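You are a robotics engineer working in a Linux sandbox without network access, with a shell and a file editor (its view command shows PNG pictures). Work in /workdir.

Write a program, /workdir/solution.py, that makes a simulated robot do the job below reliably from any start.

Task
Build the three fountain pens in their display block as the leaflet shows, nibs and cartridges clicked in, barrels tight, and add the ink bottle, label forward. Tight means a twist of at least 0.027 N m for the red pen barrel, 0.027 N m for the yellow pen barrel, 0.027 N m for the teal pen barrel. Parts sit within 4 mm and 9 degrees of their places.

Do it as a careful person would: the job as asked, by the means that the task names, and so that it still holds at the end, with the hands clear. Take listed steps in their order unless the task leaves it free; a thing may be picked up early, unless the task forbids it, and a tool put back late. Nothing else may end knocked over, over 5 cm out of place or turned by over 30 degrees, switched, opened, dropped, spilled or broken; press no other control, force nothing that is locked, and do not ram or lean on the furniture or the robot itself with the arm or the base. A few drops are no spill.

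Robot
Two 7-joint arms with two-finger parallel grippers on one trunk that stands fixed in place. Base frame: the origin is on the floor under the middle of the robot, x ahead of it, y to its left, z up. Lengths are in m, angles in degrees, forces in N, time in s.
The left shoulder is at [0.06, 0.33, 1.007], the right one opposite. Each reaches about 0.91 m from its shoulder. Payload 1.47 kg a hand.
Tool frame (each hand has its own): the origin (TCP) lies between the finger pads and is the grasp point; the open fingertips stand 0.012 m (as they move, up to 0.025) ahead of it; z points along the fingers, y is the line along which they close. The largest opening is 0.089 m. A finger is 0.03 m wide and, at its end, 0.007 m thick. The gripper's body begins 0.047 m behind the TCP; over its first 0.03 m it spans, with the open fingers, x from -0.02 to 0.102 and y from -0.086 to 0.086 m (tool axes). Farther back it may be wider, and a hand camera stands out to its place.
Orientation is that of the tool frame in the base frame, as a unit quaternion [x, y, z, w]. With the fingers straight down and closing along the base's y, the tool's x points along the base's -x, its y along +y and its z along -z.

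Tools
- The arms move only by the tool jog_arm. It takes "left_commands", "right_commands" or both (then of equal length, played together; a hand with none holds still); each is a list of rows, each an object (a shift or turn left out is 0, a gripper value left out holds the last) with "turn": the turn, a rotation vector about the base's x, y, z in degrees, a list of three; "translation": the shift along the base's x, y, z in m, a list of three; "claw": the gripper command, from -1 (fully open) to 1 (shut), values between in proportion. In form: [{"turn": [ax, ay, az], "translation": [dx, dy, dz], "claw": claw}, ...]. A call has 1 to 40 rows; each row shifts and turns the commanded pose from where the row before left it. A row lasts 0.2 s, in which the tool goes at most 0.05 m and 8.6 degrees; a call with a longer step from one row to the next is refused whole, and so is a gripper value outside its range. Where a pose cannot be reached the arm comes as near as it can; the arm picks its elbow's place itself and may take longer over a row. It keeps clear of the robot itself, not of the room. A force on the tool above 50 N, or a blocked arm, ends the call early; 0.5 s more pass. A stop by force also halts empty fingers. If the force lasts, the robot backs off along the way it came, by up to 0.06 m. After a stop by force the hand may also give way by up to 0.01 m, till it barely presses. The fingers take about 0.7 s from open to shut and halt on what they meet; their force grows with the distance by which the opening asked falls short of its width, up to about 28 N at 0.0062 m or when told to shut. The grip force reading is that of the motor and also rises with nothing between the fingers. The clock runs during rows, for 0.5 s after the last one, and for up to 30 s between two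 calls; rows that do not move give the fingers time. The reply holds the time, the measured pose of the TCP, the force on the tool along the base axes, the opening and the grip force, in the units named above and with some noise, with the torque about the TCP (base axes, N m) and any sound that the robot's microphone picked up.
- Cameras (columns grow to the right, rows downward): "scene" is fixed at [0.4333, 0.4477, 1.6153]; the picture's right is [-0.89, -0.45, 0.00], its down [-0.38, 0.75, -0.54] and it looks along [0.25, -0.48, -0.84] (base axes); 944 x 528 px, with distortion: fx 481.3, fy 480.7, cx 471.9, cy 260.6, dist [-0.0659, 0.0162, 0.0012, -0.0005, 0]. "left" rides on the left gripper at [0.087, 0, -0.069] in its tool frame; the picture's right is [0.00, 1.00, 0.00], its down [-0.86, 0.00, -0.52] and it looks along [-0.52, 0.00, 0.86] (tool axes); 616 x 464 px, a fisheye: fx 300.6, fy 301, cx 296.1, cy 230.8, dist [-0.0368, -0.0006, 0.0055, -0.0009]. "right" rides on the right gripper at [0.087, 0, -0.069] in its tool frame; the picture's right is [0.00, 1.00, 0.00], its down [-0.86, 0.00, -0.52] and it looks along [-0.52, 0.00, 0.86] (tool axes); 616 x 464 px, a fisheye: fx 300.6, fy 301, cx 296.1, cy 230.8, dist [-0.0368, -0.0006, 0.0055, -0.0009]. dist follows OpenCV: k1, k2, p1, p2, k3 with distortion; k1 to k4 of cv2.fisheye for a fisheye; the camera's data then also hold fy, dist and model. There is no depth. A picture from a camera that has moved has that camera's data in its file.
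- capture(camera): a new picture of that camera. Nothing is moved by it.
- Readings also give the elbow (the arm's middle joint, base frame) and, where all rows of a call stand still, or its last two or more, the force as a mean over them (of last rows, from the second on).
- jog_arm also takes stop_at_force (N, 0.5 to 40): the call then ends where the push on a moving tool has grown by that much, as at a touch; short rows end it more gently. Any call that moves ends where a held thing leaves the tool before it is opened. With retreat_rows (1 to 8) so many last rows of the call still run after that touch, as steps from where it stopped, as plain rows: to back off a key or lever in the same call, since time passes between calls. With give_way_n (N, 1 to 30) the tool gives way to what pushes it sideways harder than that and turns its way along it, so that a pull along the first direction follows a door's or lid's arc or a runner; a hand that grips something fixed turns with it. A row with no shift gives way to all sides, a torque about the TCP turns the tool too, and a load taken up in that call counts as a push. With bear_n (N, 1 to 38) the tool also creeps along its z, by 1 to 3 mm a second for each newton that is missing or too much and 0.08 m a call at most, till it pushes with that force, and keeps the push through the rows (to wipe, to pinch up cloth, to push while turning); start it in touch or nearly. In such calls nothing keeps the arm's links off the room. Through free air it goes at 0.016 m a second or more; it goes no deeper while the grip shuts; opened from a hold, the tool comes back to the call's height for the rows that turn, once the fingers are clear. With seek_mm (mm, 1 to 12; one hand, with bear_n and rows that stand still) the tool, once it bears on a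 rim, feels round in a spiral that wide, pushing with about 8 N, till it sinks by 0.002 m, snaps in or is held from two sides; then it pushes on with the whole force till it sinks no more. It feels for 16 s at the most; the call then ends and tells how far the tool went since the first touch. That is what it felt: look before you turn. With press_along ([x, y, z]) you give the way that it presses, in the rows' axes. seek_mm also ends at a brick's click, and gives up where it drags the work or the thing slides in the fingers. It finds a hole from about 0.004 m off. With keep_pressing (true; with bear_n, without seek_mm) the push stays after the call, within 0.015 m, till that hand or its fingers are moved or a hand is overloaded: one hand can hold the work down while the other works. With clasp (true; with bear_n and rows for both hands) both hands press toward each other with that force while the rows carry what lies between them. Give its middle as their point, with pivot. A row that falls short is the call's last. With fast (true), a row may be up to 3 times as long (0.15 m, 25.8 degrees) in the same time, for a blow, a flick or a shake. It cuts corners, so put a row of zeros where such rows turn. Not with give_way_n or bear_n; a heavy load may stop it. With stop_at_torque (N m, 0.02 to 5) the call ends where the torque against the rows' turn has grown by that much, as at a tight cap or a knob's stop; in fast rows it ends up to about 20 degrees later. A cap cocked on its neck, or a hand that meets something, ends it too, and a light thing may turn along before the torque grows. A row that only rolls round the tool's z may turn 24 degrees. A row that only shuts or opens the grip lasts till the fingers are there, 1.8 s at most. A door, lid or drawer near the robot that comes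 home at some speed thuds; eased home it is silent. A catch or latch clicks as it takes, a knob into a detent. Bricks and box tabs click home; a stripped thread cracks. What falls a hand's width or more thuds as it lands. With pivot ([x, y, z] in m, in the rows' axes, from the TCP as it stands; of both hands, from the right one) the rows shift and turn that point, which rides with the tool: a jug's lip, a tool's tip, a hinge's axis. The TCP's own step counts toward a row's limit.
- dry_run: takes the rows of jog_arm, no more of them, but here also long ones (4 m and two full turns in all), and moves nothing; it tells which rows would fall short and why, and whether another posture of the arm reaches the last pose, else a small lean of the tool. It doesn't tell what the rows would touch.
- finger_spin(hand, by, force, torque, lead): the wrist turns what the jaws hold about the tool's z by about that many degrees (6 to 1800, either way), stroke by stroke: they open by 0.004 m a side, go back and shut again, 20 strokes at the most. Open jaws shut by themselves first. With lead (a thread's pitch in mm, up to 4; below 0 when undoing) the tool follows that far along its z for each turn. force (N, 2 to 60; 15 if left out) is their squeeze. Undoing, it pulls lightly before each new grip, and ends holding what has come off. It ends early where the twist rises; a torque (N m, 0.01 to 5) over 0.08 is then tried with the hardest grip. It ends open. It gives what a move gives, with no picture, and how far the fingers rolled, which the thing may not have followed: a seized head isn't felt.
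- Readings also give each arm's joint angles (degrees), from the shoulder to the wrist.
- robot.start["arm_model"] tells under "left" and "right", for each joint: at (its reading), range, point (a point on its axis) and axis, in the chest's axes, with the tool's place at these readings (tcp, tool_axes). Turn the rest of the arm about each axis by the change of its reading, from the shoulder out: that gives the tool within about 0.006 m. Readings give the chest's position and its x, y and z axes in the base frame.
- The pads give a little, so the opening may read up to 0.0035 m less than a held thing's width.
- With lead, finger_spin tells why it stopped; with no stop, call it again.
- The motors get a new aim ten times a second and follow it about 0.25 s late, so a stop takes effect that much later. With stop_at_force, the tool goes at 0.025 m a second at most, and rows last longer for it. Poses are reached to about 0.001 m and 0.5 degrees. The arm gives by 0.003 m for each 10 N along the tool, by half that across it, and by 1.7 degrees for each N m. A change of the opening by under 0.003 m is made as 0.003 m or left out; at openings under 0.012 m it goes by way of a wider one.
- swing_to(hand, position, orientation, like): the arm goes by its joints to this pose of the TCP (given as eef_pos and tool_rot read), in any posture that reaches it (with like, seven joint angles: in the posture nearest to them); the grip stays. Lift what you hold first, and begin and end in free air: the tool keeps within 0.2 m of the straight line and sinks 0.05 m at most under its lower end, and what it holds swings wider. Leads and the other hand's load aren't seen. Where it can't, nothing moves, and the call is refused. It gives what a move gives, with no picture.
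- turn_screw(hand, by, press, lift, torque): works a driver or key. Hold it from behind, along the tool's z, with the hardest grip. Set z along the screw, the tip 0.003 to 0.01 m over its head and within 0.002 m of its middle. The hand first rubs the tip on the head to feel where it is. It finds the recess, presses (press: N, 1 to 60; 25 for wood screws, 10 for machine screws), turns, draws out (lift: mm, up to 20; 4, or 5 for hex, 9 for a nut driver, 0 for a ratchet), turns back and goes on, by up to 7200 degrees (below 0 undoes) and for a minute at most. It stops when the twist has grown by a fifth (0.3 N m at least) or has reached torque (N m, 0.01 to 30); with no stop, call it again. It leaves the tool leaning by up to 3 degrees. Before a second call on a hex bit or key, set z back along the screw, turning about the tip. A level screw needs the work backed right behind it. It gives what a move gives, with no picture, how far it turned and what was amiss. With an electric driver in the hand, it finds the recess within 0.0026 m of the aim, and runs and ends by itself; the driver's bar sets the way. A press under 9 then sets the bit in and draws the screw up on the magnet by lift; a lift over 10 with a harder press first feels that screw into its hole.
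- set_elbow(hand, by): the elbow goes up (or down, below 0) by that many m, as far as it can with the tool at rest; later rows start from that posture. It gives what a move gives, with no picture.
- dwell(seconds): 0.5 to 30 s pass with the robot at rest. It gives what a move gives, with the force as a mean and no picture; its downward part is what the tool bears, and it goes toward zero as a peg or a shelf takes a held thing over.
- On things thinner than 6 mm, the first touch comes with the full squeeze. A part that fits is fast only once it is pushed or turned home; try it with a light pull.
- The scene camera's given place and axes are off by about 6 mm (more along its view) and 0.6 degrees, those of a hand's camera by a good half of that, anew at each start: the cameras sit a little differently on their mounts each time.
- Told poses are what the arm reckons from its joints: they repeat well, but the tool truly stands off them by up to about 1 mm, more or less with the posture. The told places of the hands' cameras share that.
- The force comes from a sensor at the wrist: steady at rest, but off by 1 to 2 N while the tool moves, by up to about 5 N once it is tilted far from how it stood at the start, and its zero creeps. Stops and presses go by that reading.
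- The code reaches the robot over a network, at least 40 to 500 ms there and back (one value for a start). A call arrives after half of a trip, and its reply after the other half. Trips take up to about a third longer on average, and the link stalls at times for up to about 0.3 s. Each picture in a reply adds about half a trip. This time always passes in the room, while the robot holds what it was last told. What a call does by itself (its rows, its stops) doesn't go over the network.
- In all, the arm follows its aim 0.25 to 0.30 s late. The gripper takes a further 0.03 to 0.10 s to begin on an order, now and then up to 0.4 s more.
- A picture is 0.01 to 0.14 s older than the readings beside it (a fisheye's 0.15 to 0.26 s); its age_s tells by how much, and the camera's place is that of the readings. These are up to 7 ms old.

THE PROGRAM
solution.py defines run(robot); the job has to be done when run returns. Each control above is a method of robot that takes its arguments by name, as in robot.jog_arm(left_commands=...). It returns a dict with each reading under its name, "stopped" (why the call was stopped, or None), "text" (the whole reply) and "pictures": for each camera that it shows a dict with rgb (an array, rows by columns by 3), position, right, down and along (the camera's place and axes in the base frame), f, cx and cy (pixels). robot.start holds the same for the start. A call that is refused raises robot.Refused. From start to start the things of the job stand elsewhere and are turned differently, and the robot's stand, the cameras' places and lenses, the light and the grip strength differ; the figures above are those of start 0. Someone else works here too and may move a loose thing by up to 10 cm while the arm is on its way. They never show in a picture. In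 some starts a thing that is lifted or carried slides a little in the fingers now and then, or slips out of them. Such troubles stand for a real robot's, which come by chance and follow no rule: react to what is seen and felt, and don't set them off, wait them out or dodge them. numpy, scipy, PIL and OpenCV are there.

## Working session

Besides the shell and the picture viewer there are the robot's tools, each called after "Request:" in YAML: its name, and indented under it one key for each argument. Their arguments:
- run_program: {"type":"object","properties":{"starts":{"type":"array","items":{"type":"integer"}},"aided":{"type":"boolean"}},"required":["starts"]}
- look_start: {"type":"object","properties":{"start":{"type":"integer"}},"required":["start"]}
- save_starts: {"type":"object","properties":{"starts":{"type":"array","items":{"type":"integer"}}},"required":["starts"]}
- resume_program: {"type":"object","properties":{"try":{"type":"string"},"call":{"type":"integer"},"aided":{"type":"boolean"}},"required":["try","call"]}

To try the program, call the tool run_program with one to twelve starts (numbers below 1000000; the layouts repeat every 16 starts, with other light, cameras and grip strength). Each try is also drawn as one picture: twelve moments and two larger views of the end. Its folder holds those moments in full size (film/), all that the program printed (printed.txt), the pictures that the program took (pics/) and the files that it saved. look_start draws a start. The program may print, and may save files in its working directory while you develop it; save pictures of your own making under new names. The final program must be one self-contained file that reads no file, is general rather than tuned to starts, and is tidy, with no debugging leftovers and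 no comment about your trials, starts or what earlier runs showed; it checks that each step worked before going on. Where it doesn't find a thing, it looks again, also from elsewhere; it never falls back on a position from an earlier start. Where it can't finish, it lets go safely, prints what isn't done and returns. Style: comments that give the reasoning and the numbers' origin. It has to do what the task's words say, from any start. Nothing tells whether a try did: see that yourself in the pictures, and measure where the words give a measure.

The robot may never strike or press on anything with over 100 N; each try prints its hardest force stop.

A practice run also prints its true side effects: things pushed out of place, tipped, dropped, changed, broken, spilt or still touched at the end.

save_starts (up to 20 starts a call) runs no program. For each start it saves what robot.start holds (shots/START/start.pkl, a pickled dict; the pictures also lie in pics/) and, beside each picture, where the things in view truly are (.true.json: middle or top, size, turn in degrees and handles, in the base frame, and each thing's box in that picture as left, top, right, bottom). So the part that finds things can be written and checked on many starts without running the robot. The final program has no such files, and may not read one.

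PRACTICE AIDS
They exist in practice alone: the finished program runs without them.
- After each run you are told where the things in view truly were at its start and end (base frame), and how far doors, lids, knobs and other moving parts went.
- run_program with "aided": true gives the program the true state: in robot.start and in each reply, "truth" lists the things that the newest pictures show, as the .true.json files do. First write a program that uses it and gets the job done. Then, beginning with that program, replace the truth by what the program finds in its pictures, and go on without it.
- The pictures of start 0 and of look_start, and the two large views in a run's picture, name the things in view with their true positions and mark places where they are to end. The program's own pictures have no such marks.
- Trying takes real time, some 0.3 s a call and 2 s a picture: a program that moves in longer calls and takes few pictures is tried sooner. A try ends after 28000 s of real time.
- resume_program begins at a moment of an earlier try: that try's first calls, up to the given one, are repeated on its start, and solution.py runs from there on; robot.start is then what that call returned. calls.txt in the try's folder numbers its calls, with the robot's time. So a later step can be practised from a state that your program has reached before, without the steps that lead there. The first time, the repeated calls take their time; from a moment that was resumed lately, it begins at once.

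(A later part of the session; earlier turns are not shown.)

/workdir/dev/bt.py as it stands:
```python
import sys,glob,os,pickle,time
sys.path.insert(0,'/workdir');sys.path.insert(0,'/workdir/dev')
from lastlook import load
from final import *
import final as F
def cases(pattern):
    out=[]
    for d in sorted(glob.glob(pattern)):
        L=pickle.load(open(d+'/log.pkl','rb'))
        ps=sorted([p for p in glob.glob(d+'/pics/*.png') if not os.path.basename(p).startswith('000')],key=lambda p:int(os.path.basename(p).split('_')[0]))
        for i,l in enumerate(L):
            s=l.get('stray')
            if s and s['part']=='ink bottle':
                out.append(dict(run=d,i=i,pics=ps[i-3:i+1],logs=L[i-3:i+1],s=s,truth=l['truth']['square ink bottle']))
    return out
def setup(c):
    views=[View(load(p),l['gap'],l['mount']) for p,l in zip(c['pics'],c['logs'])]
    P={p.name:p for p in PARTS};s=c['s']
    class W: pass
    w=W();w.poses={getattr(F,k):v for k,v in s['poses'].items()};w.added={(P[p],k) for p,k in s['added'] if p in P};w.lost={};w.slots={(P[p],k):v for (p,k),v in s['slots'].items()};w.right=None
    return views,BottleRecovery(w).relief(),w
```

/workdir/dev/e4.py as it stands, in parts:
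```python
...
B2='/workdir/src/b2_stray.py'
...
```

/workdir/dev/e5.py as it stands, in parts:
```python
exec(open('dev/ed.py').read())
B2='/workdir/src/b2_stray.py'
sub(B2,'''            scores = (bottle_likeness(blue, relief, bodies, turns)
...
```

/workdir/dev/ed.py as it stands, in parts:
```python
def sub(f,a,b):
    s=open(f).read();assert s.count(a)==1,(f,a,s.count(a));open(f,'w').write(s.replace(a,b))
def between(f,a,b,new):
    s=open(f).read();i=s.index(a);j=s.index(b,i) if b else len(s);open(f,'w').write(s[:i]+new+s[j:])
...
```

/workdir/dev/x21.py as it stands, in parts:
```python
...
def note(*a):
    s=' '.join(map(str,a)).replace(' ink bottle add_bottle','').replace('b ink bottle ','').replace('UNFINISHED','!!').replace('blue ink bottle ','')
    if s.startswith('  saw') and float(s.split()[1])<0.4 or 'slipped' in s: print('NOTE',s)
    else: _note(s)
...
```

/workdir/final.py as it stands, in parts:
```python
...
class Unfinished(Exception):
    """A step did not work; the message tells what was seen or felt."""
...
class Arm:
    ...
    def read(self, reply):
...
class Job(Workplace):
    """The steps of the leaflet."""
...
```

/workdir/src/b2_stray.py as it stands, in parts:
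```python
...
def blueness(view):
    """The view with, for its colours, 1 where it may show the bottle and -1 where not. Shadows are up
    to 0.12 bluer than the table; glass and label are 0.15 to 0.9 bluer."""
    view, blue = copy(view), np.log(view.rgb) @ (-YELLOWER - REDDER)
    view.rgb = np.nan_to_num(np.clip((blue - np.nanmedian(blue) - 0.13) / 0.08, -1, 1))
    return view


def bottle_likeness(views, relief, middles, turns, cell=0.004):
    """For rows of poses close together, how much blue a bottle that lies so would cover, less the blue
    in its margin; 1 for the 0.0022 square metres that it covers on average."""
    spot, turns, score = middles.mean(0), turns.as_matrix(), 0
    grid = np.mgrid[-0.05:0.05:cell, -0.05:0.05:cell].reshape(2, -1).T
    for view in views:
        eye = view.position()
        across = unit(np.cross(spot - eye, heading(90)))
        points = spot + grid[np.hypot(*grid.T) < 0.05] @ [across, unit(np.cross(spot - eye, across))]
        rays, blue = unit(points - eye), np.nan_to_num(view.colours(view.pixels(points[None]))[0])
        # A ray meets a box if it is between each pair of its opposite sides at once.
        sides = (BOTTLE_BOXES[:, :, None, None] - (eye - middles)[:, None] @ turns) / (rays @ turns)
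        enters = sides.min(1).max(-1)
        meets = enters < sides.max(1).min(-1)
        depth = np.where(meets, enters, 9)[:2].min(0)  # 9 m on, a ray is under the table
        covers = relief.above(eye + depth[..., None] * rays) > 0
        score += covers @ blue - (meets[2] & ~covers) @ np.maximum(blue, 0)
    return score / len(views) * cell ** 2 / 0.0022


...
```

```bash
cd /workdir && cat src/d_job.py
```

```text
# ---------------------------------------------------------------- the job

Part = namedtuple("Part", [
    "name", "rack",
    "row", "deck", "foot",  # how far back in the rack it stands, the rack's height there, its foot's
    "length",
    "bands",  # from its foot up: to what length it has what radius and paint (None: the pen's colour)
    "mouth",  # 1 if it is open at its top, -1 if at its foot
    "coloured",  # from what height to what height in the rack, and at what radius, it shows that colour
    "pinch", "width",  # how far from its foot it is taken, and its width there
    "end",  # how far from its foot it is taken when it lies, to be stood up
    "fitting",  # in the pen, its foot's heights on the rim, just inside and on the seat; the play there
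    "entry", "built",  # the top of what it goes into or over, and its own top once it is home
    "clear"])  # a height above all that stands on the table by then
CAP = Part("cap", SteppedRack, row=0.03, deck=0.763, foot=0.744, length=0.062,
           bands=((0.001, 0.0055, None), (0.003, 0.0072, None), (0.055, 0.0082, None),
                  (0.062, 0.0084, "gold")), mouth=1,
           coloured=(0.775, 0.8, 0.008), pinch=0.046, width=0.0165, end=0.063,
           fitting=(0.772, 0.769, 0.752, 0.0008), entry=0.772, built=0.812, clear=0.83)
NIB = Part("nib", SteppedRack, row=-0.033, deck=0.79, foot=0.764, length=0.043,
           bands=((0.013, 0.003, "black"), (0.025, 0.0055, "black"), (0.0315, 0.008, None),
                  (0.043, 0.0054, "gold")), mouth=1,
           coloured=(0.792, 0.796, 0.007), pinch=0.033, width=0.0108, end=0.038,
           fitting=(0.812, 0.796, 0.788, 0.001), entry=0.812, built=0.829, clear=0.845)
CARTRIDGE = Part("cartridge", FlatRack, row=-0.03, deck=0.76, foot=0.745, length=0.048,
                 bands=((0.004, 0.0026, None), (0.037, 0.0036, None), (0.042, 0.0036, "white"),
                        (0.048, 0.0036, None)), mouth=0,
                 coloured=(0.765, 0.785, 0.0036), pinch=0.028, width=0.0072, end=0.044,
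                 fitting=(0.829, 0.8268, 0.8245, 0.001), entry=0.829, built=0.86, clear=0.875)
BARREL = Part("barrel", FlatRack, row=0.03, deck=0.76, foot=0.745, length=0.08,
              bands=((0.066, 0.008, None), (0.072, 0.007, None), (0.076, 0.0057, None),
                     (0.08, 0.0035, "gold")), mouth=-1,
              coloured=(0.765, 0.82, 0.008), pinch=0.048, width=0.016, end=0.058,
              fitting=(0.829, 0.826, 0.822, 0.0005), entry=0.86, built=0.898, clear=CLEAR)
PARTS = (CAP, NIB, CARTRIDGE, BARREL)
# The bottle as a stray part: its square body passes for a round one, and it is taken by its cap.
BOTTLE = Part(Bottle.name, rack=None, row=None, deck=TABLE, foot=TABLE, length=0.061,
              bands=((0.044, 0.0175, None), (0.061, 0.012, "black")), mouth=0,
              coloured=None, pinch=0.052, width=0.035, end=0.052,
              fitting=(Block.top, 0.758, Block.floor, 0.0008), entry=Block.top, built=0.811, clear=CLEAR)
# Places (x, y toward the arm's own side, lean) from which a hand at its home's height sees,
# between them, all of the table that it can reach.
LOOKOUTS = [(0.555, 0.3, 20), (0.58, 0.12, 25), (0.58, 0.15, 10), (0.6, 0.15, 40),
            (0.6, 0.42, 25), (0.58, 0, 10)]
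POCKET = (Block.pocket, 0, Block.top)
SPOTS = list(product(np.arange(0.57, 0.7, 0.02), np.arange(-0.5, 0.51, 0.025)))  # near the table's front


def socket_of(colour):
    return Block.sockets[colour], 0, Block.top


class Workplace:
    """The two arms, and what they know of the things on the table."""

    def __init__(self, robot):
        self.left, self.right = Arm(robot, "left"), Arm(robot, "right")
        self.arm = self.left  # the one at work; the other one waits at home
        self.owners = {SteppedRack: self.left, FlatRack: self.right}
        self.poses = {}  # where each thing was last seen
        self.slots = {}  # (part, colour): its spot on the rack
        self.added = set()  # those of them that are in the block
        self.lost = {}  # those that a failed step has left somewhere, and about where
        self.failed_grips = []

    def take_arm(self, arm):
        """Each step begins with both arms at home."""
        self.arm.go_home()
        self.arm = arm
        return arm

    def nearer_arm(self, point):
        return self.left if point[1] > 0 else self.right

    def locate(self, view, thing):
        """Update the thing's pose from this view; tells whether it shows there."""
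        # The block's pocket is as dark as the bottle and has the same outline.
        results = search(view, thing, [placed(self.poses[Block], POCKET)] if thing is Bottle else [])
        if thing in self.poses:
            results.append(fit([view], thing, self.poses[thing], (0.006, 0.003, 0.0015)))
        pose, support = max(results, key=lambda result: result[1], default=(None, 0))
        if support >= thing.least_support:
            if thing is Bottle and thing in self.poses:  # square: keep to the same face
                pose[2] += 90 * round((self.poses[thing][2] - pose[2]) / 90)
            self.poses[thing] = pose
        return support >= thing.least_support

    def find(self, arm, thing):
        self.take_arm(arm)
        for x, y, lean in LOOKOUTS:
            arm.over(np.array([x, y * arm.side, arm.home[2]]), stance(0, lean), exact=False)
            if self.locate(arm.look(), thing):
                return
        raise Unfinished(f"the {thing.name} is not to be seen")

    def sight(self, arm, thing, spot, angle, lean, height, clear):
        """Look at a spot on a thing from close by, at this angle to its facing, until the thing
        is where the look before had it: someone may move it. Returns the last view."""
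        for _ in range(6):
            before = placed(self.poses[thing], spot)
            arm.stand_off(before, self.poses[thing][2] + angle, lean, height, clear)
            view = arm.look()
            if not self.locate(view, thing):
                self.find(arm, thing)
            elif np.linalg.norm(placed(self.poses[thing], spot) - before) < 0.004:
                return view
        raise Unfinished(f"two looks at the {thing.name} do not agree")

    def survey(self, rack):
        """Find a rack and the block, calibrate the arm's camera, and tell the parts' colours."""
        arm = self.owners[rack]
        self.find(arm, rack)
        self.find(arm, Block)
        # The camera sits some millimetres off its told place. Only its true place makes views of
        # the block from different sides, heights and leans agree.
        angle, views = arm.bearing(self.poses[Block]) - self.poses[Block][2], []
        for right, aside, lean, height in ((0, 0, 25, 0.93), (-0.05, -35, 35, 0.86), (0, 0, 45, 0.86),
                                           (0.05, 35, 35, 0.86)):
            spot = placed(self.poses[Block], (right, 0, Block.top))
            arm.stand_off(spot, self.poses[Block][2] + angle + aside, lean, height, 0.86)
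            views.append(arm.look())
        self.poses[Block], support = fit(views, Block, self.poses[Block], calibrate=True)
        if support < 0.45:
            arm.mount[:] = 0
            raise Unfinished("the views of the block do not agree")
        self.read_colours(arm, rack)

    def read_colours(self, arm, rack):
        """Note which colour stands in which slot, looking at the rack's front row and over it."""
        for angle in (0, -20, 20):
            view = self.sight(arm, rack, (0, -0.03, rack.middle), angle, 40, 0.86, 0.86)
            slots = {}
            for part in (part for part in PARTS if part.rack is rack):
                spots = [(right, part.row, part.deck) for right in rack.slots]
                colours = name_colours(view, placed(self.poses[rack], spots), *part.coloured)
                slots.update({(part, colour): spot for colour, spot in zip(colours or (), spots)})
            if len(slots) == 6:
                self.slots.update(slots)
                return
        raise Unfinished("the parts' colours cannot be told apart")

    def stand_in(self, arm, part, thing, hole, angle, lean, ahead=0.0):
        """Stand the held part in a hole of a rack or the block; tells whether its foot went in.
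        ahead is how far in front of the corner it hangs."""
        deck = hole[2]
        with suppress(Unfinished):
            self.sight(arm, thing, hole, angle, min(lean, 40), 0.835 + arm.hold, part.clear)  # over the racks
        azimuth = self.poses[thing][2] + angle
        aim = placed(self.poses[thing], hole) - ahead * heading(azimuth)
        arm.over(at(aim, deck + 0.008 + arm.hold), stance(azimuth, lean), part.clear)
        # A cap gets 0.0085 m in before its clip lands; inside is half of that.
        if peck(arm, aim, deck, deck - 0.0045, deck - min(0.015, arm.hold - 0.002), play=0.001, tries=40):
            return True
        arm.feel(deck - 0.002)  # then it is at least let go standing
        return False


class Grip:
    """A way to pinch a part that has got away: from this azimuth and lean, so far from its foot."""

    def __init__(self, part, foot, axis, azimuth, lean, place):
        self.azimuth, self.lean, self.lies = azimuth, lean, abs(axis[2]) < 0.7
        self.width = 2 * max(radius for _, radius, _ in part.bands)
        # The fingers turn a part that lies askew their way as they close, but need room for it.
        self.skew = abs(axis @ heading(azimuth + 90))
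        self.gap = self.width + max(0.011, 0.55 * self.width) + 0.045 * self.skew
        # Beside a part that lies, the pads' lowest corner goes down to the ground. When the hand
        # leans back, that is their other corner.
        other_corner = stance(azimuth, lean).apply([0.03 * (lean < 0), 0, 0])
        offset = (0.001 - self.width / 2) * self.lies * UP - other_corner
        self.point = foot + place * axis + offset
        # The leans at which the part would be upright and level, and which way its top then points.
        rise = np.degrees(np.arctan2(axis[2], axis @ heading(azimuth)))
        self.upright, self.level = lean + 90 - rise, (lean - rise + 75) % 180 - 75
        self.turn = rise + self.level - lean
        # Where its foot hangs when it is upright.
        along, _, across = stance(azimuth, rise).inv().apply(offset)
        self.hold, self.ahead = place + along, -across
        # Under 30 degrees the gripper is on the part's top, over 70 the wrist is on the table.
        self.stands_up = 29 < self.upright < 70 and self.hold > 0.01 and self.skew < 0.25

    def is_like(self, other):
        return np.linalg.norm(self.point - other.point) < 0.01 and abs(self.azimuth - other.azimuth) < 25

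    def take(self, arm):
        arm.release(self.gap)
        arm.over(self.point + 0.035 * UP, stance(self.azimuth, self.lean))
        if arm.feel(self.point[2] - 0.005 * self.lies):
            if arm.foot > self.point[2] + 0.004:
                raise Unfinished("the fingers met something on the way down")
            arm.move(arm.rows(arm.aim + (0.001 + retreat(self.gap) - retreat(self.width)) * UP))
        arm.play(claw(0))
        if not 0.004 < arm.gap < self.width + 0.007:
            raise Unfinished("it was not between the fingers")
        arm.hold = np.clip(self.hold, 0.001, 0.06)


class EndToEnd(Grip):
    """A grip on both ends of a part that lies along a wall, where only the pads' edges get to it:
    their front edges if the wall is behind it, else their corners."""
    lies, stands_up, hold = True, False, 0

    def __init__(self, part, foot, axis, azimuth, lean, wall_behind):
        self.azimuth, self.lean, self.level = azimuth, lean, lean
        self.width, self.gap = part.length, min(part.length + 0.014, OPENING)
        self.skew = 3 * np.hypot(axis @ heading(azimuth), axis[2])  # its ends soon miss the pads
        self.turn = np.copysign(90, axis @ heading(azimuth + 90))
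        radius = part.width / 2
        short = min(0.025, radius / np.tan(np.radians(lean))) if wall_behind else radius / 2
        self.point = (foot + part.length / 2 * axis + (0.001 - radius) * UP - short * heading(azimuth)
                      + stance(azimuth, lean).apply(retreat(self.width) * UP))


class Recovery:
    """Brings a part that has got away back into its slot. A cap goes straight to its socket instead:
    it has to be turned to the notch, and only the block is heavy enough for that.

    A part that lies can be stood up only from a grip that leans back over its top, and that is in
    reach only near the robot. So it is mostly laid down there first, the right way round."""
    obstacles = (SteppedRack, FlatRack, Block, Bottle)

    def __init__(self, work, part, colour):
        self.work, self.part, self.colour = work, part, colour
        self.slot, self.socket = work.slots[part, colour], socket_of(colour)
        self.owner = work.owners[part.rack]  # the arm that stands it up
        if part is CAP:
            self.owner = work.nearer_arm(placed(work.poses[Block], self.socket))

    def run(self):
        """Tells whether the part is in its pen; else it is in its slot."""
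        work, part = self.work, self.part
        for thing in self.obstacles:
            work.find(work.owners.get(thing, work.right), thing)
        for _ in range(8):
            middle, axis = self.find()
            if self.is_in_pen(middle, axis) or self.is_in_slot(middle, axis):
                return self.is_in_pen(middle, axis)
            work.take_arm(work.arm)
            arm, grip = self.choose_grip(middle - part.length / 2 * axis, axis)
            try:
                grip.take(work.take_arm(arm))
            except Unfinished:
                work.failed_grips.append(grip)
                raise
            with arm.carrying():
                arm.move(arm.rows(arm.aim + 0.03 * UP, step=0.012))
                arm.go_home()
                if arm.gap < 0.004:
                    raise Unfinished("it slipped from the fingers")
                if grip.stands_up:
                    self.stand_up(arm, grip)
                else:
                    self.lay_down(arm, grip)
            work.lost[part, self.colour] = arm.point
        raise Unfinished("it does not stay where it is put")

    def stands(self, middle, axis, thing, hole, highest):
        """Whether the part, lying so, is upright in this hole with its top no higher than that."""
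        top = middle + self.part.length / 2 * axis
        aside = np.linalg.norm((top - placed(self.work.poses[thing], hole))[:2])
        return axis[2] > 0.95 and aside < 0.007 and top[2] < highest

    def is_in_pen(self, middle, axis):
        # A cap has to be down; the others rest up to 0.005 m higher till they are fastened.
        highest = self.part.built + (0.005 if self.part is CAP else 0.009)
        return self.stands(middle, axis, Block, self.socket, highest)

    def is_in_slot(self, middle, axis):
        return self.stands(middle, axis, self.part.rack, self.slot, self.part.foot + self.part.length + 0.004)
< truncated lines 270-407 >
...     return find_bottle(views, self.relief(), BOTTLE)

    def is_roomy(self, spot, relief, room):
        around = at(spot, TABLE) + room * heading(np.arange(0, 360, 15))
        return np.linalg.norm(spot[:2] - self.handy) < 0.16 and relief.above(around).min() >= 0

    def is_in_slot(self, middle, axis):
        # The open fingers reach 0.045 m out from its middle.
        return axis[2] > 0.9 and middle[2] < TABLE + 0.04 and self.is_roomy(middle, self.relief(), 0.045)

    def stand_up(self, arm, grip):
        relief, spots = self.relief(), sorted(SPOTS, key=lambda spot: np.linalg.norm(spot - self.handy))
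        for spot, aside in product(spots, (0, -30, 30, -60, 60)):
            azimuth = arm.bearing(spot) + aside
            point = at(spot, TABLE + arm.hold) - grip.ahead * heading(azimuth)
            if self.is_roomy(spot, relief, 0.06) and arm.fits(relief, point, azimuth, grip.upright, 0.05):
                arm.over(point + 0.02 * UP, stance(azimuth, grip.upright))
                arm.feel(TABLE - 0.01)
                arm.release(arm.gap + 0.015)
                return
        raise Unfinished("there is no free spot to stand it on")


class Job(Workplace):
    """The steps of the leaflet."""

    def attempt(self, what, step, *arguments):
        """Try a step up to eight times, each from a new look; tells whether it was done."""
        for _ in range(8):
            try:
                step(*arguments)
                return True
            except (Unfinished, self.arm.robot.Refused) as trouble:
                print(f"{what}: {trouble}")
                self.arm.aim_here()
                self.arm.release(np.clip(self.arm.gap + 0.008, 0.03, OPENING))
                self.arm.go_home()
        return False

    def plan_grip(self, arm, part, slot, socket):
        """The least lean within reach, and the hand's angles to the rack's and the block's facing.
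        From 30 degrees on the gripper passes over the part that it holds. Caps and nibs stand in the
        rack turned as they go into the block, so for them both angles are the same."""
        rack, block = self.poses[part.rack], self.poses[Block]
        source = at(placed(rack, slot), part.foot + part.pinch)
        target = at(placed(block, socket), part.entry + part.pinch)
        for lean in range(30, 61):
            for aside in sorted(range(-24, 25, 3), key=abs):
                place = arm.bearing(target) + aside - block[2]
                pick = place if part.rack is SteppedRack else arm.bearing(source) - rack[2]
                ends = (target + 0.008 * UP, target - 0.032 * UP)  # of the way in
                if (arm.reaches(source, rack[2] + pick, lean)
                        and all(arm.reaches(end, block[2] + place, lean) for end in ends)):
                    return pick, place, lean
        raise Unfinished("out of reach")

    @contextmanager
    def handling(self, part, colour):
        """After any trouble a part counts as lost, so that the next try first sees what has become of it."""
        try:
            yield
        except Unfinished:
            if self.arm.hold or (part, colour) not in self.lost:
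                self.lost[part, colour] = self.arm.point
            raise
        self.added.add((part, colour))

    def add_part(self, part, colour):
        """Bring a part into its pen and fasten it."""
        with self.handling(part, colour):
            if (part, colour) not in self.lost or not Recovery(self, part, colour).run():
                self.fetch(part, colour)
            {CAP: self.seat, BARREL: self.tighten}.get(part, self.click_in)(part, colour)

    def fetch(self, part, colour):
        """Bring a part from its slot to where it rests in its pen, and keep hold of it."""
        arm, slot = self.take_arm(self.owners[part.rack]), self.slots[part, colour]
        pick, place, lean = self.plan_grip(arm, part, slot, socket_of(colour))
        arm.release(0.03)  # narrow enough to pass between neighbours 0.06 m apart
        self.sight(arm, part.rack, slot, pick, lean, 0.85, part.clear)
        pose = self.poses[part.rack]
        foot = at(placed(pose, slot), part.foot)
        take(arm, foot, stance(pose[2] + pick, lean), part.pinch, part.length, part.width)
        try:
            arm.move(arm.rows(arm.aim + 0.03 * UP, step=0.012))
            self.insert(arm, part, colour, place, lean)
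        except Unfinished:
            if arm.gap > 0.004:  # its slot also stands it upright again
                arm.aim_here()
                self.stand_in(arm, part, part.rack, slot, pick, lean)
                arm.release(arm.gap + 0.006)
            raise

    def insert(self, arm, part, colour, angle, lean):
        hover = part.entry + 0.008 + arm.hold
        view = self.sight(arm, Block, socket_of(colour), angle, lean, max(hover, 0.85), part.clear)
        if abs(arm.gap - part.width) > 0.003:
            raise Unfinished("it slipped from the fingers")
        azimuth, aim = self.poses[Block][2] + angle, placed(self.poses[Block], socket_of(colour))
        if part is BARREL:
            aim = aim - self.barrel_offset(arm, view, colour, azimuth)
        arm.over(at(aim, hover), stance(azimuth, lean))
        if peck(arm, aim, *part.fitting, tries=25 if part is BARREL else 80):
            return
        if part is not BARREL or arm.foot > CARTRIDGE.built:
            raise Unfinished("it does not go in")
        # A touch on the rim can catch the barrel's thread, and then the pen hangs from it. So it is
        # left there: let go, the pen drops back, and the twist will tell whether the barrel is on.
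        arm.move(arm.rows(at(aim, arm.aim[2])))
        arm.feel(part.fitting[2])

    @staticmethod
    def barrel_offset(arm, view, colour, azimuth):
        """Where the held barrel's foot is from the corner; it has only 0.5 mm of play on the nib."""
        rim = Arc(arm.foot, 0.008, PEN_TINTS[colour], range(15, 166, 10))
        whole = View(view.lens, arm.gap, arm.mount, masked=False)
        foot, support = fit([whole], rim, at(arm.point, azimuth), (0.004, 0.002, 0.0015))
        # With much lean the barrel's top hides its foot from the camera.
        return at(foot - arm.point, 0) if support > 0.5 else np.zeros(3)

    def face_pen(self, colour, height, clear):
        """Look at a pen's socket with the nearer arm, which can swing the wider strokes about it. Returns
        that arm, the pen's axis at this height, and the strokes' azimuth, half width and lean."""
        axis = at(placed(self.poses[Block], socket_of(colour)), height)
        arm = self.take_arm(self.nearer_arm(axis))
        azimuth = arm.bearing(axis)
        lean, half = next(((lean, half) for lean in (45, 52, 60) for half in range(48, 23, -4)
                           if arm.reaches(axis, azimuth + half, lean)), (60, 20))
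        arm.release(0.028)
        self.sight(arm, Block, socket_of(colour), azimuth - self.poses[Block][2], 35, clear + 0.005, clear)
        return arm, at(placed(self.poses[Block], socket_of(colour)), height), azimuth, half, lean

    def seat(self, part, colour):
        """See to it that a cap's clip is in the socket's notch. Straight from its slot it is turned right.
        Turned otherwise it rests on its clip, 0.0135 m higher, but it also goes down at 45 and at 135
        degrees to either side. From there it is turned on to the next angle at which it does."""
        socket, recovery = socket_of(colour), Recovery(self, part, colour)
        if self.arm.hold:
            ease_cap_in(self.arm)
        for _ in range(6):
            self.arm.release(0.023)
            if not recovery.is_in_pen(*recovery.look_round(placed(self.poses[Block], socket))[1:]):
                raise Unfinished("it does not go all the way down")
            if (part, colour) not in self.lost:
                return
            # Seen from 0.08 m farther off, the clip stands out from the cap.
            arm = self.take_arm(self.nearer_arm(placed(self.poses[Block], socket)))
            view = self.sight(arm, Block, np.add(socket, (0, -0.08, 0)), 0, 45, 0.85, 0.85)
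            if shows_clip(view, placed(self.poses[Block], socket), colour):
                return
            arm, foot, azimuth, *_ = self.face_pen(colour, Block.floor, 0.84)
            take(arm, foot, stance(azimuth + 44, 58), 0.05, part.length, part.width)  # above the clip
            arm.move(arm.rows(arm.aim + 0.0135 * UP, step=0.006), exact=False)
            if not sink_cap(arm, foot, azimuth + 44 - np.r_[38:55:4, 82:99:4], 58):
                break
        raise Unfinished("its clip does not go into the notch")

    def click_in(self, part, colour):
        """Click a nib or cartridge home; one that is no longer held rests 0.004 m above that."""
        if not self.arm.hold:
            arm, foot, azimuth, _, lean = self.face_pen(colour, part.built + 0.004 - part.length, part.clear)
            take(arm, foot, stance(azimuth, lean), part.pinch, part.length, part.width)
        if not click(self.arm):
            raise Unfinished("it does not click")
        self.arm.release(0.03)

    def tighten(self, part, colour):
        """Screw a barrel down, held 0.037 m under its top."""
        self.arm.release(0.023)
        arm, axis, azimuth, half, lean = self.face_pen(colour, 0.866, part.clear)
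        come_down(arm, axis, stance(azimuth, lean), part.clear)
        tight = screw_down(arm, axis, azimuth, half, lean)
        arm.move(arm.rows(at(axis, arm.aim[2]), stance(azimuth, lean)))
        if not tight:
            raise Unfinished("it does not get tight")

    def straighten(self, colour):
        """A pen can stay leaning by 5 degrees in its socket. Pinched from two sides, it stands upright."""
        arm, axis, azimuth, half, lean = self.face_pen(colour, 0.872, CLEAR)
        arm.release(0.04)  # its tip may be 0.013 m off
        come_down(arm, axis, stance(azimuth, lean), CLEAR)
        for side in (-half, half):
            arm.move(arm.rows(axis, stance(azimuth + side, lean)))
            arm.play(claw(BARREL.width - 0.003) + claw(0.04))
        arm.move(arm.rows(axis, stance(azimuth, lean)))

    def add_bottle(self):
        with self.handling(BOTTLE, "blue"):
            if (BOTTLE, "blue") not in self.lost or not BottleRecovery(self).run():
                self.fetch_bottle()

    def face_label(self, arm):
        """Turn the bottle's pose to the labelled face. Where that is not one that the hand can reach,
        lift the bottle by its cap and turn it, a quarter round at a time."""
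        for _ in range(4):
            bearing, found = arm.bearing(self.poses[Bottle]), self.poses[Bottle][2]
            asides = sorted((found - bearing) % 90 - np.array([0, 90]), key=abs)
            for aside in takewhile(lambda aside: abs(aside) < 65, asides):
                self.poses[Bottle][2] = bearing + aside
                view = self.sight(arm, Bottle, (0, 0, Bottle.middle), 0, 35, 0.86, CLEAR)
                if shows_label(view, self.poses[Bottle]):
                    return
            foot = at(self.poses[Bottle], TABLE)
            take(arm, foot, stance(bearing + 45, 35), BOTTLE.pinch, BOTTLE.length, 0.024)
            arm.over(arm.aim + 0.004 * UP, stance(bearing - 45, 35))
            arm.feel(TABLE - 0.002)
            arm.release(0.06)
            arm.go_home()
        raise Unfinished("its label is not to be seen")

    def fetch_bottle(self):
        arm, lean = self.take_arm(self.right), 35
        arm.release(0.06)
        self.find(arm, Bottle)
        self.face_label(arm)
        # Pinched 8 mm short of its middle, which keeps the gripper's links short of the teal pen.
        pose, short = self.poses[Bottle], 0.008
        take(arm, placed(pose, (0, -short, TABLE)), stance(pose[2], lean), 0.026, 0.064, 0.0347)
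        with arm.carrying():
            # Glass is carried only just above the block. But so near the body the wrist may have
            # wound up and not get there; at home it unwinds.
            low, block = Block.top + 0.013, self.poses[Block]
            way = [(placed(block, (Block.pocket, back, z + arm.hold)), stance(block[2], lean))
                   for back, z in ((-0.08, low), (0, low), (0, Block.floor))]
            if not arm.could_follow((at(arm.aim, low + arm.hold), None), *way):
                arm.go_home()
            self.sight(arm, Block, POCKET, 0, lean, low + arm.hold, low)
            if arm.gap < 0.03:
                raise Unfinished("it slipped from the fingers")
            aim = placed(self.poses[Block], (Block.pocket, -short, Block.top + 0.006 + arm.hold))
            arm.over(aim, stance(self.poses[Block][2], lean))
            if not peck(arm, aim, *BOTTLE.fitting):
                raise Unfinished("it does not go into its pocket")
        arm.release(0.043)  # no wider: the teal pen stands 0.055 m from the bottle's middle
        arm.move(arm.rows(at(arm.aim, 0.82), step=0.02))

    def inspect(self):
        """A last look: the pens stand upright in the leaflet's order, and the bottle's label is in front."""
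        view = self.sight(self.take_arm(self.right), Block, (0, 0, Block.top), 0, 50, 0.92, CLEAR)
        pose = self.poses[Block]
        feet = placed(pose, [socket_of(colour) for colour in Block.sockets])
        if name_colours(view, feet, 0.83, 0.89, 0.008) != tuple(Block.sockets):
            raise Unfinished("the three barrels do not show in their places")
        if not shows_label(view, at(placed(pose, POCKET), pose[2]), in_pocket=True):
            raise Unfinished("the bottle's label does not show in its place")
        for colour, foot in zip(Block.sockets, feet):
            if not stands_straight(view, foot, colour):
                self.straighten(colour)
                raise Unfinished(f"the {colour} pen did not stand straight")


def run(robot):
    job, undone = Job(robot), []
    for arm in (job.left, job.right):
        arm.swing_home()
    surveyed = {rack: job.attempt(rack.name, job.survey, rack) for rack in (SteppedRack, FlatRack)}
    pens = list(Block.sockets)  # those that are right so far; nothing is built on a failed step
    for part in PARTS:
        # Each arm begins at the far socket, so that it never works across a part that it has set.
        for colour in list(Block.sockets)[::-1 if part.rack is SteppedRack else 1]:
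            what = f"{colour} {part.name}"
            if not (colour in pens and surveyed[part.rack] and job.attempt(what, job.add_part, part, colour)):
                pens = [pen for pen in pens if pen != colour]
                undone.append(what)
    if not (Block in job.poses and job.attempt(Bottle.name, job.add_bottle)):
        undone.append(Bottle.name)
    if not undone and not job.attempt("last look", job.inspect):
        undone.append("the last look did not confirm the work")
    job.arm.go_home()
    print("Not done: " + ", ".join(undone) if undone else "Done.")
```

```bash
cd /workdir && sed -n 265,412p src/d_job.py
```

```text
        highest = self.part.built + (0.005 if self.part is CAP else 0.009)
        return self.stands(middle, axis, Block, self.socket, highest)

    def is_in_slot(self, middle, axis):
        return self.stands(middle, axis, self.part.rack, self.slot, self.part.foot + self.part.length + 0.004)

    def relief(self):
        """The table with all else that stands on it."""
        work, part = self.work, self.part
        relief, block = Relief(work.poses), work.poses[Block]
        relief.add(placed(block, (Block.pocket, 0, Block.floor)), 0.022, hole=True)
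        for (other, colour), slot in work.slots.items():  # each pen's parts come in their order
            stands = placed(work.poses[other.rack], slot)
            if (other, colour) in work.added:
                relief.add(at(placed(block, socket_of(colour)), other.built), 0.01)
            elif (other, colour) == (part, self.colour) or other is CAP:
                relief.add(at(placed(block, socket_of(colour)), other.built - other.length), 0.006, hole=True)
            if (other, colour) in work.added or (other, colour) in work.lost:
                relief.add(at(stands, other.foot), 0.006, hole=True)
            else:
                relief.add(at(stands, other.foot + other.length), 0.01)
        return relief

    def look_round(self, target):
        """The likeness, the middle and the axis of what is most like the part in four views of a spot."""
        work, part = self.work, self.part
        arm, views = work.nearer_arm(target), []
        spot = np.clip(at(target, 0.76), (0.58, -0.42, 0), (0.88, 0.42, 1))  # for the arm's sake
        for aside, lean in ((-45, 45), (0, 45), (45, 45), (0, 20)):
            work.take_arm(arm)  # straight from one view to the next the wrist would turn over
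            arm.stand_off(spot, arm.bearing(spot) + aside, lean, part.clear + 0.01, 0)
            views.append(arm.look())
        for thing in (Block, SteppedRack if arm is work.left else FlatRack):
            work.locate(views[1], thing)
        return self.match(views)

    def match(self, views):
        work, part = self.work, self.part
        homes = [at(placed(work.poses[thing], hole), top - part.length / 2) for thing, hole, top in (
            (Block, self.socket, part.built + 0.003), (part.rack, self.slot, part.foot + part.length))]
        return find_stray(views, self.relief(), part, self.colour, homes)

    def find(self):
        """The part's middle and axis. It is looked for where it was lost, then over the rest of the table.
        In plain view it has a likeness of 0.65 or more. Dark holes have up to 0.6, other things 0.4."""
        key, sightings = (self.part, self.colour), []
        for target in [self.work.lost[key], *product((0.62, 0.8), (0, 0.3, -0.3))]:
            score, middle, axis = self.look_round(target)
            sightings.append((score, middle, axis))
            if score > 0.35 and np.linalg.norm(middle[:2] - target[:2]) > 0.05:
                sightings.append(self.look_round(middle))  # it mostly shows best in the views' middle
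            score, middle, axis = max(sightings, key=lambda sighting: sighting[0])
            if score > (0.55 if self.is_in_pen(middle, axis) or self.is_in_slot(middle, axis) else 0.65):
                break
        if score < 0.4:
            raise Unfinished("it is not to be seen")
        self.work.lost[key] = middle
        return middle, axis

    def choose_grip(self, foot, axis):
        """The best arm and grip: one that stands the part up, else one that can lay it down elsewhere.
        Costs from 1000 on rank the kinds of grip; within a kind, square and easy ones come first."""
        part, relief, ways = self.part, self.relief(), []
        for arm, aside, lean in product(self.work.owners.values(), range(-120, 121, 5), range(-25, 61, 5)):
            pose = part, foot, axis, arm.bearing(foot) + aside, lean
            # Leaning back, the hand takes the part near its top, to leave its foot free.
            grips = [(0, Grip(*pose, part.end if lean < 0 else part.pinch))]
            if grips[0][1].skew < 0.6:
                grips += [(1100, Grip(*pose, place)) for place in (0.008, part.length - 0.008)]
            elif lean > 0:
                grips = [(1150, EndToEnd(*pose, wall_behind)) for wall_behind in (True, False)]
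            for cost, grip in grips:
                grip.stands_up &= arm is self.owner and not cost
                if grip.skew < 0.6 and (grip.lies or lean >= 30):
                    if not grip.stands_up:
                        cost = max(cost, 1000) + 10 * max(0, abs(grip.level - 15) - 45)
                    cost += 400 * sum(map(grip.is_like, self.work.failed_grips))
                    cost += 60 * (arm is not self.owner)
                    ways.append((cost + 250 * grip.skew + abs(aside) / 2 + abs(lean - 35), arm, grip))
        for narrower, (_, arm, grip) in product((0, 0.005), sorted(ways, key=lambda way: way[0])):
            if arm.fits(relief, grip.point, grip.azimuth, grip.lean, grip.gap - narrower, grip.width):
                grip.gap -= narrower
                return arm, grip
        raise Unfinished("there is no room for the fingers where it lies")

    def stand_up(self, arm, grip):
        work, relief = self.work, self.relief()
        thing, hole = (Block, self.socket) if self.part is CAP else (self.part.rack, self.slot)
        point = placed(work.poses[thing], hole) + (grip.hold - 0.012) * UP

        def is_free(azimuth):
            return arm.fits(relief, point - grip.ahead * heading(azimuth), azimuth, grip.upright, arm.gap)

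        azimuths = arm.bearing(point) + np.array(sorted(range(-60, 61, 15), key=abs))
        azimuth = next(filter(is_free, azimuths), azimuths[0])
        # Let go on its clip, a cap tips. So it is turned till it goes down, be it at a wrong angle.
        turns = [turned for way in (-1, 1) if self.part is CAP
                 for turned in takewhile(is_free, azimuth + way * np.arange(4, 53, 4))]
        angle = azimuth - work.poses[thing][2]
        inside = work.stand_in(arm, self.part, thing, hole, angle, grip.upright, grip.ahead)
        if inside and turns and arm.foot > Block.floor + 0.008:
            sink_cap(arm, placed(work.poses[Block], hole), turns, grip.upright)
        arm.release(arm.gap + 0.006)

    def lay_down(self, arm, grip):
        """Lay the held part on a free spot, if may be turned so that it can be stood up from there."""
        part, owner, relief = self.part, self.owner, self.relief()
        lean = np.clip(grip.level, -30, 60)  # a part that is not level then topples
        spots = sorted(SPOTS, key=lambda spot: np.hypot(spot[0] - 0.59, spot[1] - 0.3 * owner.side))
        room = np.mgrid[-0.025:0.026:0.01, -0.06:0.041:0.01, TABLE:1].reshape(3, -1).T
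        for ready, spot, turn in product((True, False), spots, (-90, 90, -60, 60, -110, 110, -30, 30)):
            direction = owner.bearing(spot) + turn  # from its foot to its top
            aside = (direction - grip.turn - arm.bearing(spot) + 180) % 360 - 180
            around = placed((*spot, direction), room)
            if abs(aside) > 120 or relief.above(around).min() < 0 or around[:, 0].min() < 0.53:
                continue
            foot = at(spot, TABLE + part.width / 2) - part.pinch * heading(direction)
            then = Grip(part, foot, heading(direction), direction, -25, part.end)
            then.point += 0.015 * heading(owner.bearing(spot))  # to spare, since it may roll a little
            point = at(spot, TABLE + 0.002 + 0.03 * max(0, -np.sin(np.radians(lean))))
            azimuth = arm.bearing(spot) + aside
            if (arm.reaches(point, azimuth, lean)
                    and (not ready or owner.fits(relief, then.point, direction, -25, 0.045))
                    and arm.fits(relief, point, azimuth, lean, max(0.04, arm.gap + 0.008))):
                tilt = part.length * abs(np.sin(np.radians(grip.level - lean)))
                arm.over(point + (0.025 + tilt) * UP, stance(azimuth, lean))
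                arm.feel(point[2] - 0.005 - retreat(arm.gap) - arm.hold, force=2)
                arm.release(min(arm.gap + 0.008, OPENING))
                return
        raise Unfinished("there is no free spot to lay it down")


class BottleRecovery(Recovery):
    """The bottle's socket is its pocket. For a slot, any roomy spot before the right arm will do."""
    obstacles, handy = (SteppedRack, FlatRack, Block), np.array([0.59, -0.2])

    def __init__(self, work):
        self.work, self.part, self.colour, self.owner = work, BOTTLE, "blue", work.right
        self.socket = POCKET
        work.poses.pop(Bottle, None)

    def match(self, views):
        return find_bottle(views, self.relief(), BOTTLE)

    def is_roomy(self, spot, relief, room):
        around = at(spot, TABLE) + room * heading(np.arange(0, 360, 15))
        return np.linalg.norm(spot[:2] - self.handy) < 0.16 and relief.above(around).min() >= 0
```

```bash
cd /workdir && cat dev/x21.py; cat dev/bt2.py; cat dev/ed.py; cat mk.sh
```

```text
# ---- the bottle only; it is let go on purpose at a random place, several times, to practise the recovery
import zlib
SHOW=60;DROPS=[2];RNG=[None];SKIP_PENS=True
_at3=Job.attempt
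def _attempt3(s,what,step,*a):
    if SKIP_PENS and (step.__name__=='add_part' or what=='last look'): return True
    if step.__name__=='add_bottle':
        WORK[0]=s
        ok=_at3(s,what,step,*a)
        s.arm.go_home();s.sight(s.take_arm(s.right),Block,(0,0,Block.top),0,50,0.92,CLEAR)
        b=TR['square ink bottle'];note('END',ok,b['centre'],round((b['yaw']-TR['pen display block']['yaw']+180)%360-180),b['tilt']);return ok
    return _at3(s,what,step,*a)
Job.attempt=_attempt3;WORK=[None]
_cf=Arm.could_follow
def _could(s,*poses):
    if traceback.extract_stack()[-2].name=='fetch_bottle' and DROPS[0]>0:
        DROPS[0]-=1;g=RNG[0];blk=WORK[0].poses[Block]
        end=placed(blk,(Block.pocket,0,0));t=g.uniform(0.1,1.0)
        p=at(s.aim*(1-t)+end*t+g.normal(0,0.008,3),0.79+s.hold+g.uniform(0,0.012))
        s.over(p,stance(blk[2]+g.uniform(-25,25),35),exact=False)
        az=g.uniform(0,360);tilt=g.uniform(25,45)
        R=Rotation.from_rotvec(tilt*heading(az),degrees=True)*s.aim_rotation
        s.move(s.rows(s.aim+0.01*UP,R),exact=False)
        s.play(claw(0.05)+claw(0.06));s.move(s.rows(s.aim+0.05*UP),exact=False);s.play(claw(0))
        note('DROP',round(t,2),s.point.round(3));raise Unfinished('it slipped from the fingers')
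    return _cf(s,*poses)
Arm.could_follow=_could
_run0=_run
def _run(robot):
    RNG[0]=np.random.default_rng(zlib.crc32(robot.start['pictures']['left']['rgb'].tobytes()))
    _run0(robot)
_l3=Arm.look
def _look3(s):
    if len(LOG)>170: note('TIME');raise SystemError
    return _l3(s)
Arm.look=_look3
SHOW=34
_note=note
def note(*a):
    s=' '.join(map(str,a)).replace(' ink bottle add_bottle','').replace('b ink bottle ','').replace('UNFINISHED','!!').replace('blue ink bottle ','')
    if s.startswith('  saw') and float(s.split()[1])<0.4 or 'slipped' in s: print('NOTE',s)
    else: _note(s)
_fl=Job.face_label
def _face(s,arm):
    n=len(LOG);_fl(s,arm);note('  label after',len(LOG)-n,'looks, aside',round(s.poses[Bottle][2]-arm.bearing(s.poses[Bottle])))
Job.face_label=_face
exec(open('/workdir/dev/bt.py').read())
from multiprocessing import Pool
C=cases(sys.argv[1]);step=int(sys.argv[2])
def one(c):
    views,relief,w=setup(c);t=c['truth'];t0=time.time();sc,m,ax=find_bottle(views,relief,BOTTLE)
    n=sum(np.isfinite(v.colours(v.pixels(np.array([[t['centre']]])))).all() for v in views)
    return '%s %3d n%d %.2f err %s az %4d tilt %3d | %4d %3d %.1fs'%(c['run'][5:],c['i'],n,sc,((m-t['centre'])*1000).round().astype(int),np.degrees(np.arctan2(ax[1],ax[0])),np.degrees(np.arccos(ax[2])),t['yaw'],t['tilt'],time.time()-t0)
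with Pool(2) as p: print('\n'.join(p.map(one,C[int(sys.argv[3])::step])))
def sub(f,a,b):
    s=open(f).read();assert s.count(a)==1,(f,a,s.count(a));open(f,'w').write(s.replace(a,b))
def between(f,a,b,new):
    s=open(f).read();i=s.index(a);j=s.index(b,i) if b else len(s);open(f,'w').write(s[:i]+new+s[j:])
A,B,C,D=('/workdir/src/%s.py'%n for n in('a_head','b_vision','c_motion','d_job'));I='/workdir/dev/instrument.py'
#!/bin/sh
cd /workdir; cat src/a_head.py src/b_vision.py src/b2_stray.py src/c_motion.py src/d_job.py > final.py
if [ "$1" = dev ]; then cat final.py dev/instrument.py $2 > solution.py; else cp final.py solution.py; fi
python3 -c "import ast;ast.parse(open('/workdir/solution.py').read())"
```

```bash
cd /workdir && python3 - <<'E'
exec(open('dev/ed.py').read());B2='/workdir/src/b2_stray.py'
between(B2,'    """The view with, for its colours, 1 where','    view, blue = copy(view)','''    """The view with, for its colours, 1 where it shows the bottle and -1 where not. Shadows are up to
    0.2 bluer than the table, the glass's sides and the label 0.2 to 0.4, its top and its cap over 0.5."""
''')
sub(B2,'- 0.13) / 0.08, -1, 1)','- 0.2) / 0.15, -1, 1)')
sub(B2,'in its margin; 1 for the 0.0022 square metres that it covers on average."""','in its margin; 1 for the 0.0018 square metres of clear blue that it shows on average."""')
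sub(B2,'cell ** 2 / 0.0022','cell ** 2 / 0.0018')
E
./mk.sh; cat dev/bt.py; ls runs | tail -20; time python3 dev/bt2.py 'runs/076_start*' 4 1
```

```text
import sys,glob,os,pickle,time
sys.path.insert(0,'/workdir');sys.path.insert(0,'/workdir/dev')
from lastlook import load
from final import *
import final as F
def cases(pattern):
    out=[]
    for d in sorted(glob.glob(pattern)):
        L=pickle.load(open(d+'/log.pkl','rb'))
        ps=sorted([p for p in glob.glob(d+'/pics/*.png') if not os.path.basename(p).startswith('000')],key=lambda p:int(os.path.basename(p).split('_')[0]))
        for i,l in enumerate(L):
            s=l.get('stray')
            if s and s['part']=='ink bottle':
                out.append(dict(run=d,i=i,pics=ps[i-3:i+1],logs=L[i-3:i+1],s=s,truth=l['truth']['square ink bottle']))
    return out
def setup(c):
    views=[View(load(p),l['gap'],l['mount']) for p,l in zip(c['pics'],c['logs'])]
    P={p.name:p for p in PARTS};s=c['s']
    class W: pass
    w=W();w.poses={getattr(F,k):v for k,v in s['poses'].items()};w.added={(P[p],k) for p,k in s['added'] if p in P};w.lost={};w.slots={(P[p],k):v for (p,k),v in s['slots'].items()};w.right=None
    return views,BottleRecovery(w).relief(),w
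074_start145
074_start146
074_start147
074_start148
074_start149
074_start150
074_start151
074_start152
074_start153
074_start154
074_start155
074_start156
075_start1
075_start2
075_start3
075_start4
076_start1
076_start2
076_start5
076_start6
076_start1  26 n4 0.74 err [-1  0  0] az -151 tilt   1 |  -31   0 8.8s
076_start1  52 n4 1.11 err [-2 -1  1] az   91 tilt  90 |   72  90 8.1s
076_start2  23 n4 0.99 err [1 0 0] az -163 tilt  90 |  -73  90 8.5s
076_start2  46 n4 1.15 err [ 1  0 -1] az -131 tilt  89 |  -42  90 8.0s
076_start5  29 n4 0.77 err [1 0 0] az -114 tilt  79 |  153  72 7.9s
076_start5  50 n4 1.12 err [ 1  0 -1] az  -94 tilt  88 |   91  90 7.8s
076_start6  30 n4 1.09 err [ 2 -1 -1] az  -84 tilt  89 |   97  90 7.7s
076_start6  55 n4 1.10 err [ 4 -1  1] az  -80 tilt  89 |  102  90 7.8s
076_start6  80 n4 1.10 err [ 4 -1  2] az  -83 tilt  89 |  102  90 8.0s
real	0m41.841s
user	1m13.865s
sys	0m0.793s
```

```bash
cd /workdir && sed -e 's/DROPS=\[2\]/DROPS=[1]/; s/SKIP_PENS=True/SKIP_PENS=False/; s/len(LOG)>170/len(LOG)>330/' dev/x21.py > dev/x22.py && cat >> dev/x22.py <<'E'
# once in its pocket, it is let go and counted as lost, to see that it is recognised there
AGAIN=[1]
_fb=Job.fetch_bottle
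def _fetch(s):
    _fb(s)
    if AGAIN[0]:
        AGAIN[0]=0;s.arm.hold=0.02;note('INPOCKET');raise Unfinished('pretend')
Job.fetch_bottle=_fetch
E
./mk.sh dev dev/x22.py; cat dev/instrument.py | head -80
```

```text
# ================= development logging only
import pickle, sys, traceback
np.set_printoptions(precision=4,suppress=True,linewidth=200)
SHOW=14;LOG=[];TR={};NOTES=[];STEP=['']
def note(*a): s=' '.join(map(str,a));NOTES.append(s);print('NOTE',s)
def _learn(r):
    for x in r.get('truth',[]):
        n=x['name'] if x['name']!='pen parts rack' else 'rackL' if x['size'][2]>0.04 else 'rackR'
        TR[n]=x
class Spy:
    def __init__(s,rb): s.rb=rb;s.start=rb.start;s.Refused=rb.Refused;_learn(rb.start)
    def __getattr__(s,n):
        def f(**k):
            try: r=getattr(s.rb,n)(**k)
            except s.rb.Refused as e: note('REFUSED',n,e);raise
            _learn(r);s.last=r
            return r
        return f
def _caller():
    return '/'.join(f.name for f in traceback.extract_stack()[:-2] if f.name not in('run','_run','_run_code','_run_module_as_main','_attempt','over','move','attempt','<module>','w','play','_play','<dictcomp>'))[-40:]
_p=Arm.play
def _play(s,rows,**k):
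    r=_p(s,rows,**k);h=s.hand
    extra=[l[:200] for l in r['text'].split('\n') if not l.startswith(('left_','right_','clock','chest','left joints','right joints','stops so far')) and 'changed by as much' not in l]
    print(_caller(),h[0],r['clock'],'p',s.point,'foot %.4f'%s.foot,'e',((s.point-s.aim)*1000).round(1),'F',r[h+'_contact_force'],'M',r[h+'_ft_torque'],'g',s.gap,r[h+'_grasp_force'],'q',s.joints.round().astype(int),'STOP' if r['stopped'] else '',extra or '')
    return r
Arm.play=_play
_l=Arm.look
def _look(s):
    v=_l(s);LOG.append(dict(label=_caller(),step=STEP[0],hand=s.hand,p=s.point,R=s.rotation.as_quat(),gap=s.gap,hold=s.hold,mount=s.mount.copy(),truth=dict(TR)));return v
Arm.look=_look
_loc=Workplace.locate
NAMES={Block:'pen display block',SteppedRack:'rackL',FlatRack:'rackR',Bottle:'square ink bottle'}
def _locate(s,view,thing):
    ok=_loc(s,view,thing);t=TR.get(NAMES[thing]);p=s.poses.get(thing)
    LOG[-1].update(thing=thing.__name__,pose=None if p is None else p.copy(),ok=ok)
    print('  LOC',len(LOG)-1,thing.__name__,ok,p,'err',((p-[*t['centre'][:2],t['yaw']+90])*[1000,1000,1]).round(1) if t and p is not None else '')
    return ok
Workplace.locate=_locate
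def _wrap(name,show):
    f=globals()[name]
    def w(*a,**k):
        r=f(*a,**k);show(a,k,r);return r
    globals()[name]=w
_wrap('fit',lambda a,k,r:print('  FIT',getattr(a[1],'__name__','arc'),r[0],round(r[1],2),a[0][0].mount*1000) if k or isinstance(a[1],Arc) else None)
_wrap('search',lambda a,k,r:print('  SEARCH',a[1].__name__,[(p,round(s,2)) for p,s in r]))
_wrap('name_colours',lambda a,k,r:print('  COL',r))
_wrap('shows_label',lambda a,k,r:print('  LABEL',r))
TN={'cap':'pen cap','nib':'nib unit','cartridge':'ink cartridge','barrel':'pen barrel','ink bottle':'ink bottle'}
FINDS=[];REC=[None]
_rr=Recovery.run;_lr=Recovery.look_round
def _lround(s,t): REC[0]=s;return _lr(s,t)
Recovery.look_round=_lround
def _rrun(s):
    r=_rr(s);note('RECOVERED',s.colour,s.part.name,'in pen' if r else 'in slot');return r
Recovery.run=_rrun
def _shown(a,k,r):
    s=REC[0];sc,m,ax=r;t=TR.get(s.colour.replace('blue','square')+' '+TN[s.part.name]);r=(m-ax*s.part.length/2,ax,sc)
    LOG[-1]['stray']=dict(part=s.part.name,colour=s.colour,poses={k.__name__:v.copy() for k,v in s.work.poses.items()},added=[(p.name,c) for p,c in s.work.added],slots={(p.name,c):v for (p,c),v in s.work.slots.items()},result=r)
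    note('  saw',s.colour[0],s.part.name,'%.2f'%sc,m.round(3),'az %d tilt %d'%(np.degrees(np.arctan2(ax[1],ax[0])),np.degrees(np.arccos(ax[2]))),*(('err',((m-t['centre'])*1000).round(),'T',t['yaw'],t['tilt']) if t else ()))
_wrap('find_stray',_shown);_wrap('find_bottle',_shown)
_wrap('shows_clip',lambda a,k,r:note('  clip',a[2],r,*(('T',round((TR[a[2]+' pen cap']['yaw']-TR['pen display block']['yaw']+180)%360-180),TR[a[2]+' pen cap']['centre'][2]) if TR else ())))
_wrap('sink_cap',lambda a,k,r:note('  sink',r,len(a[2]),'at',round(np.degrees(np.arctan2(*a[0].aim_rotation.apply([0,1,0])[1::-1]))-90-a[2][0])))
_cg=Recovery.choose_grip
def _choose(s,f,ax):
    arm,g=_cg(s,f,ax);note('  '+type(g).__name__,arm.hand[0],'aside %d lean %d skew %.2f'%(g.azimuth-arm.bearing(f),g.lean,g.skew),'up %d'%g.upright if g.stands_up else 'lev %d'%g.level);return arm,g
Recovery.choose_grip=_choose
_at=Job.attempt
def _attempt(s,what,step,*a):
    STEP[0]=what+' '+step.__name__;print('=====',STEP[0]);ok=_at(s,what,step,*a)
    if not ok: note('FAILED',what)
    return ok
Job.attempt=_attempt
_ui=Unfinished.__init__
def _u(s,*a): note('UNFINISHED',STEP[0],*a);Exception.__init__(s,*a)
Unfinished.__init__=_u
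_run=run
def run(robot):
```

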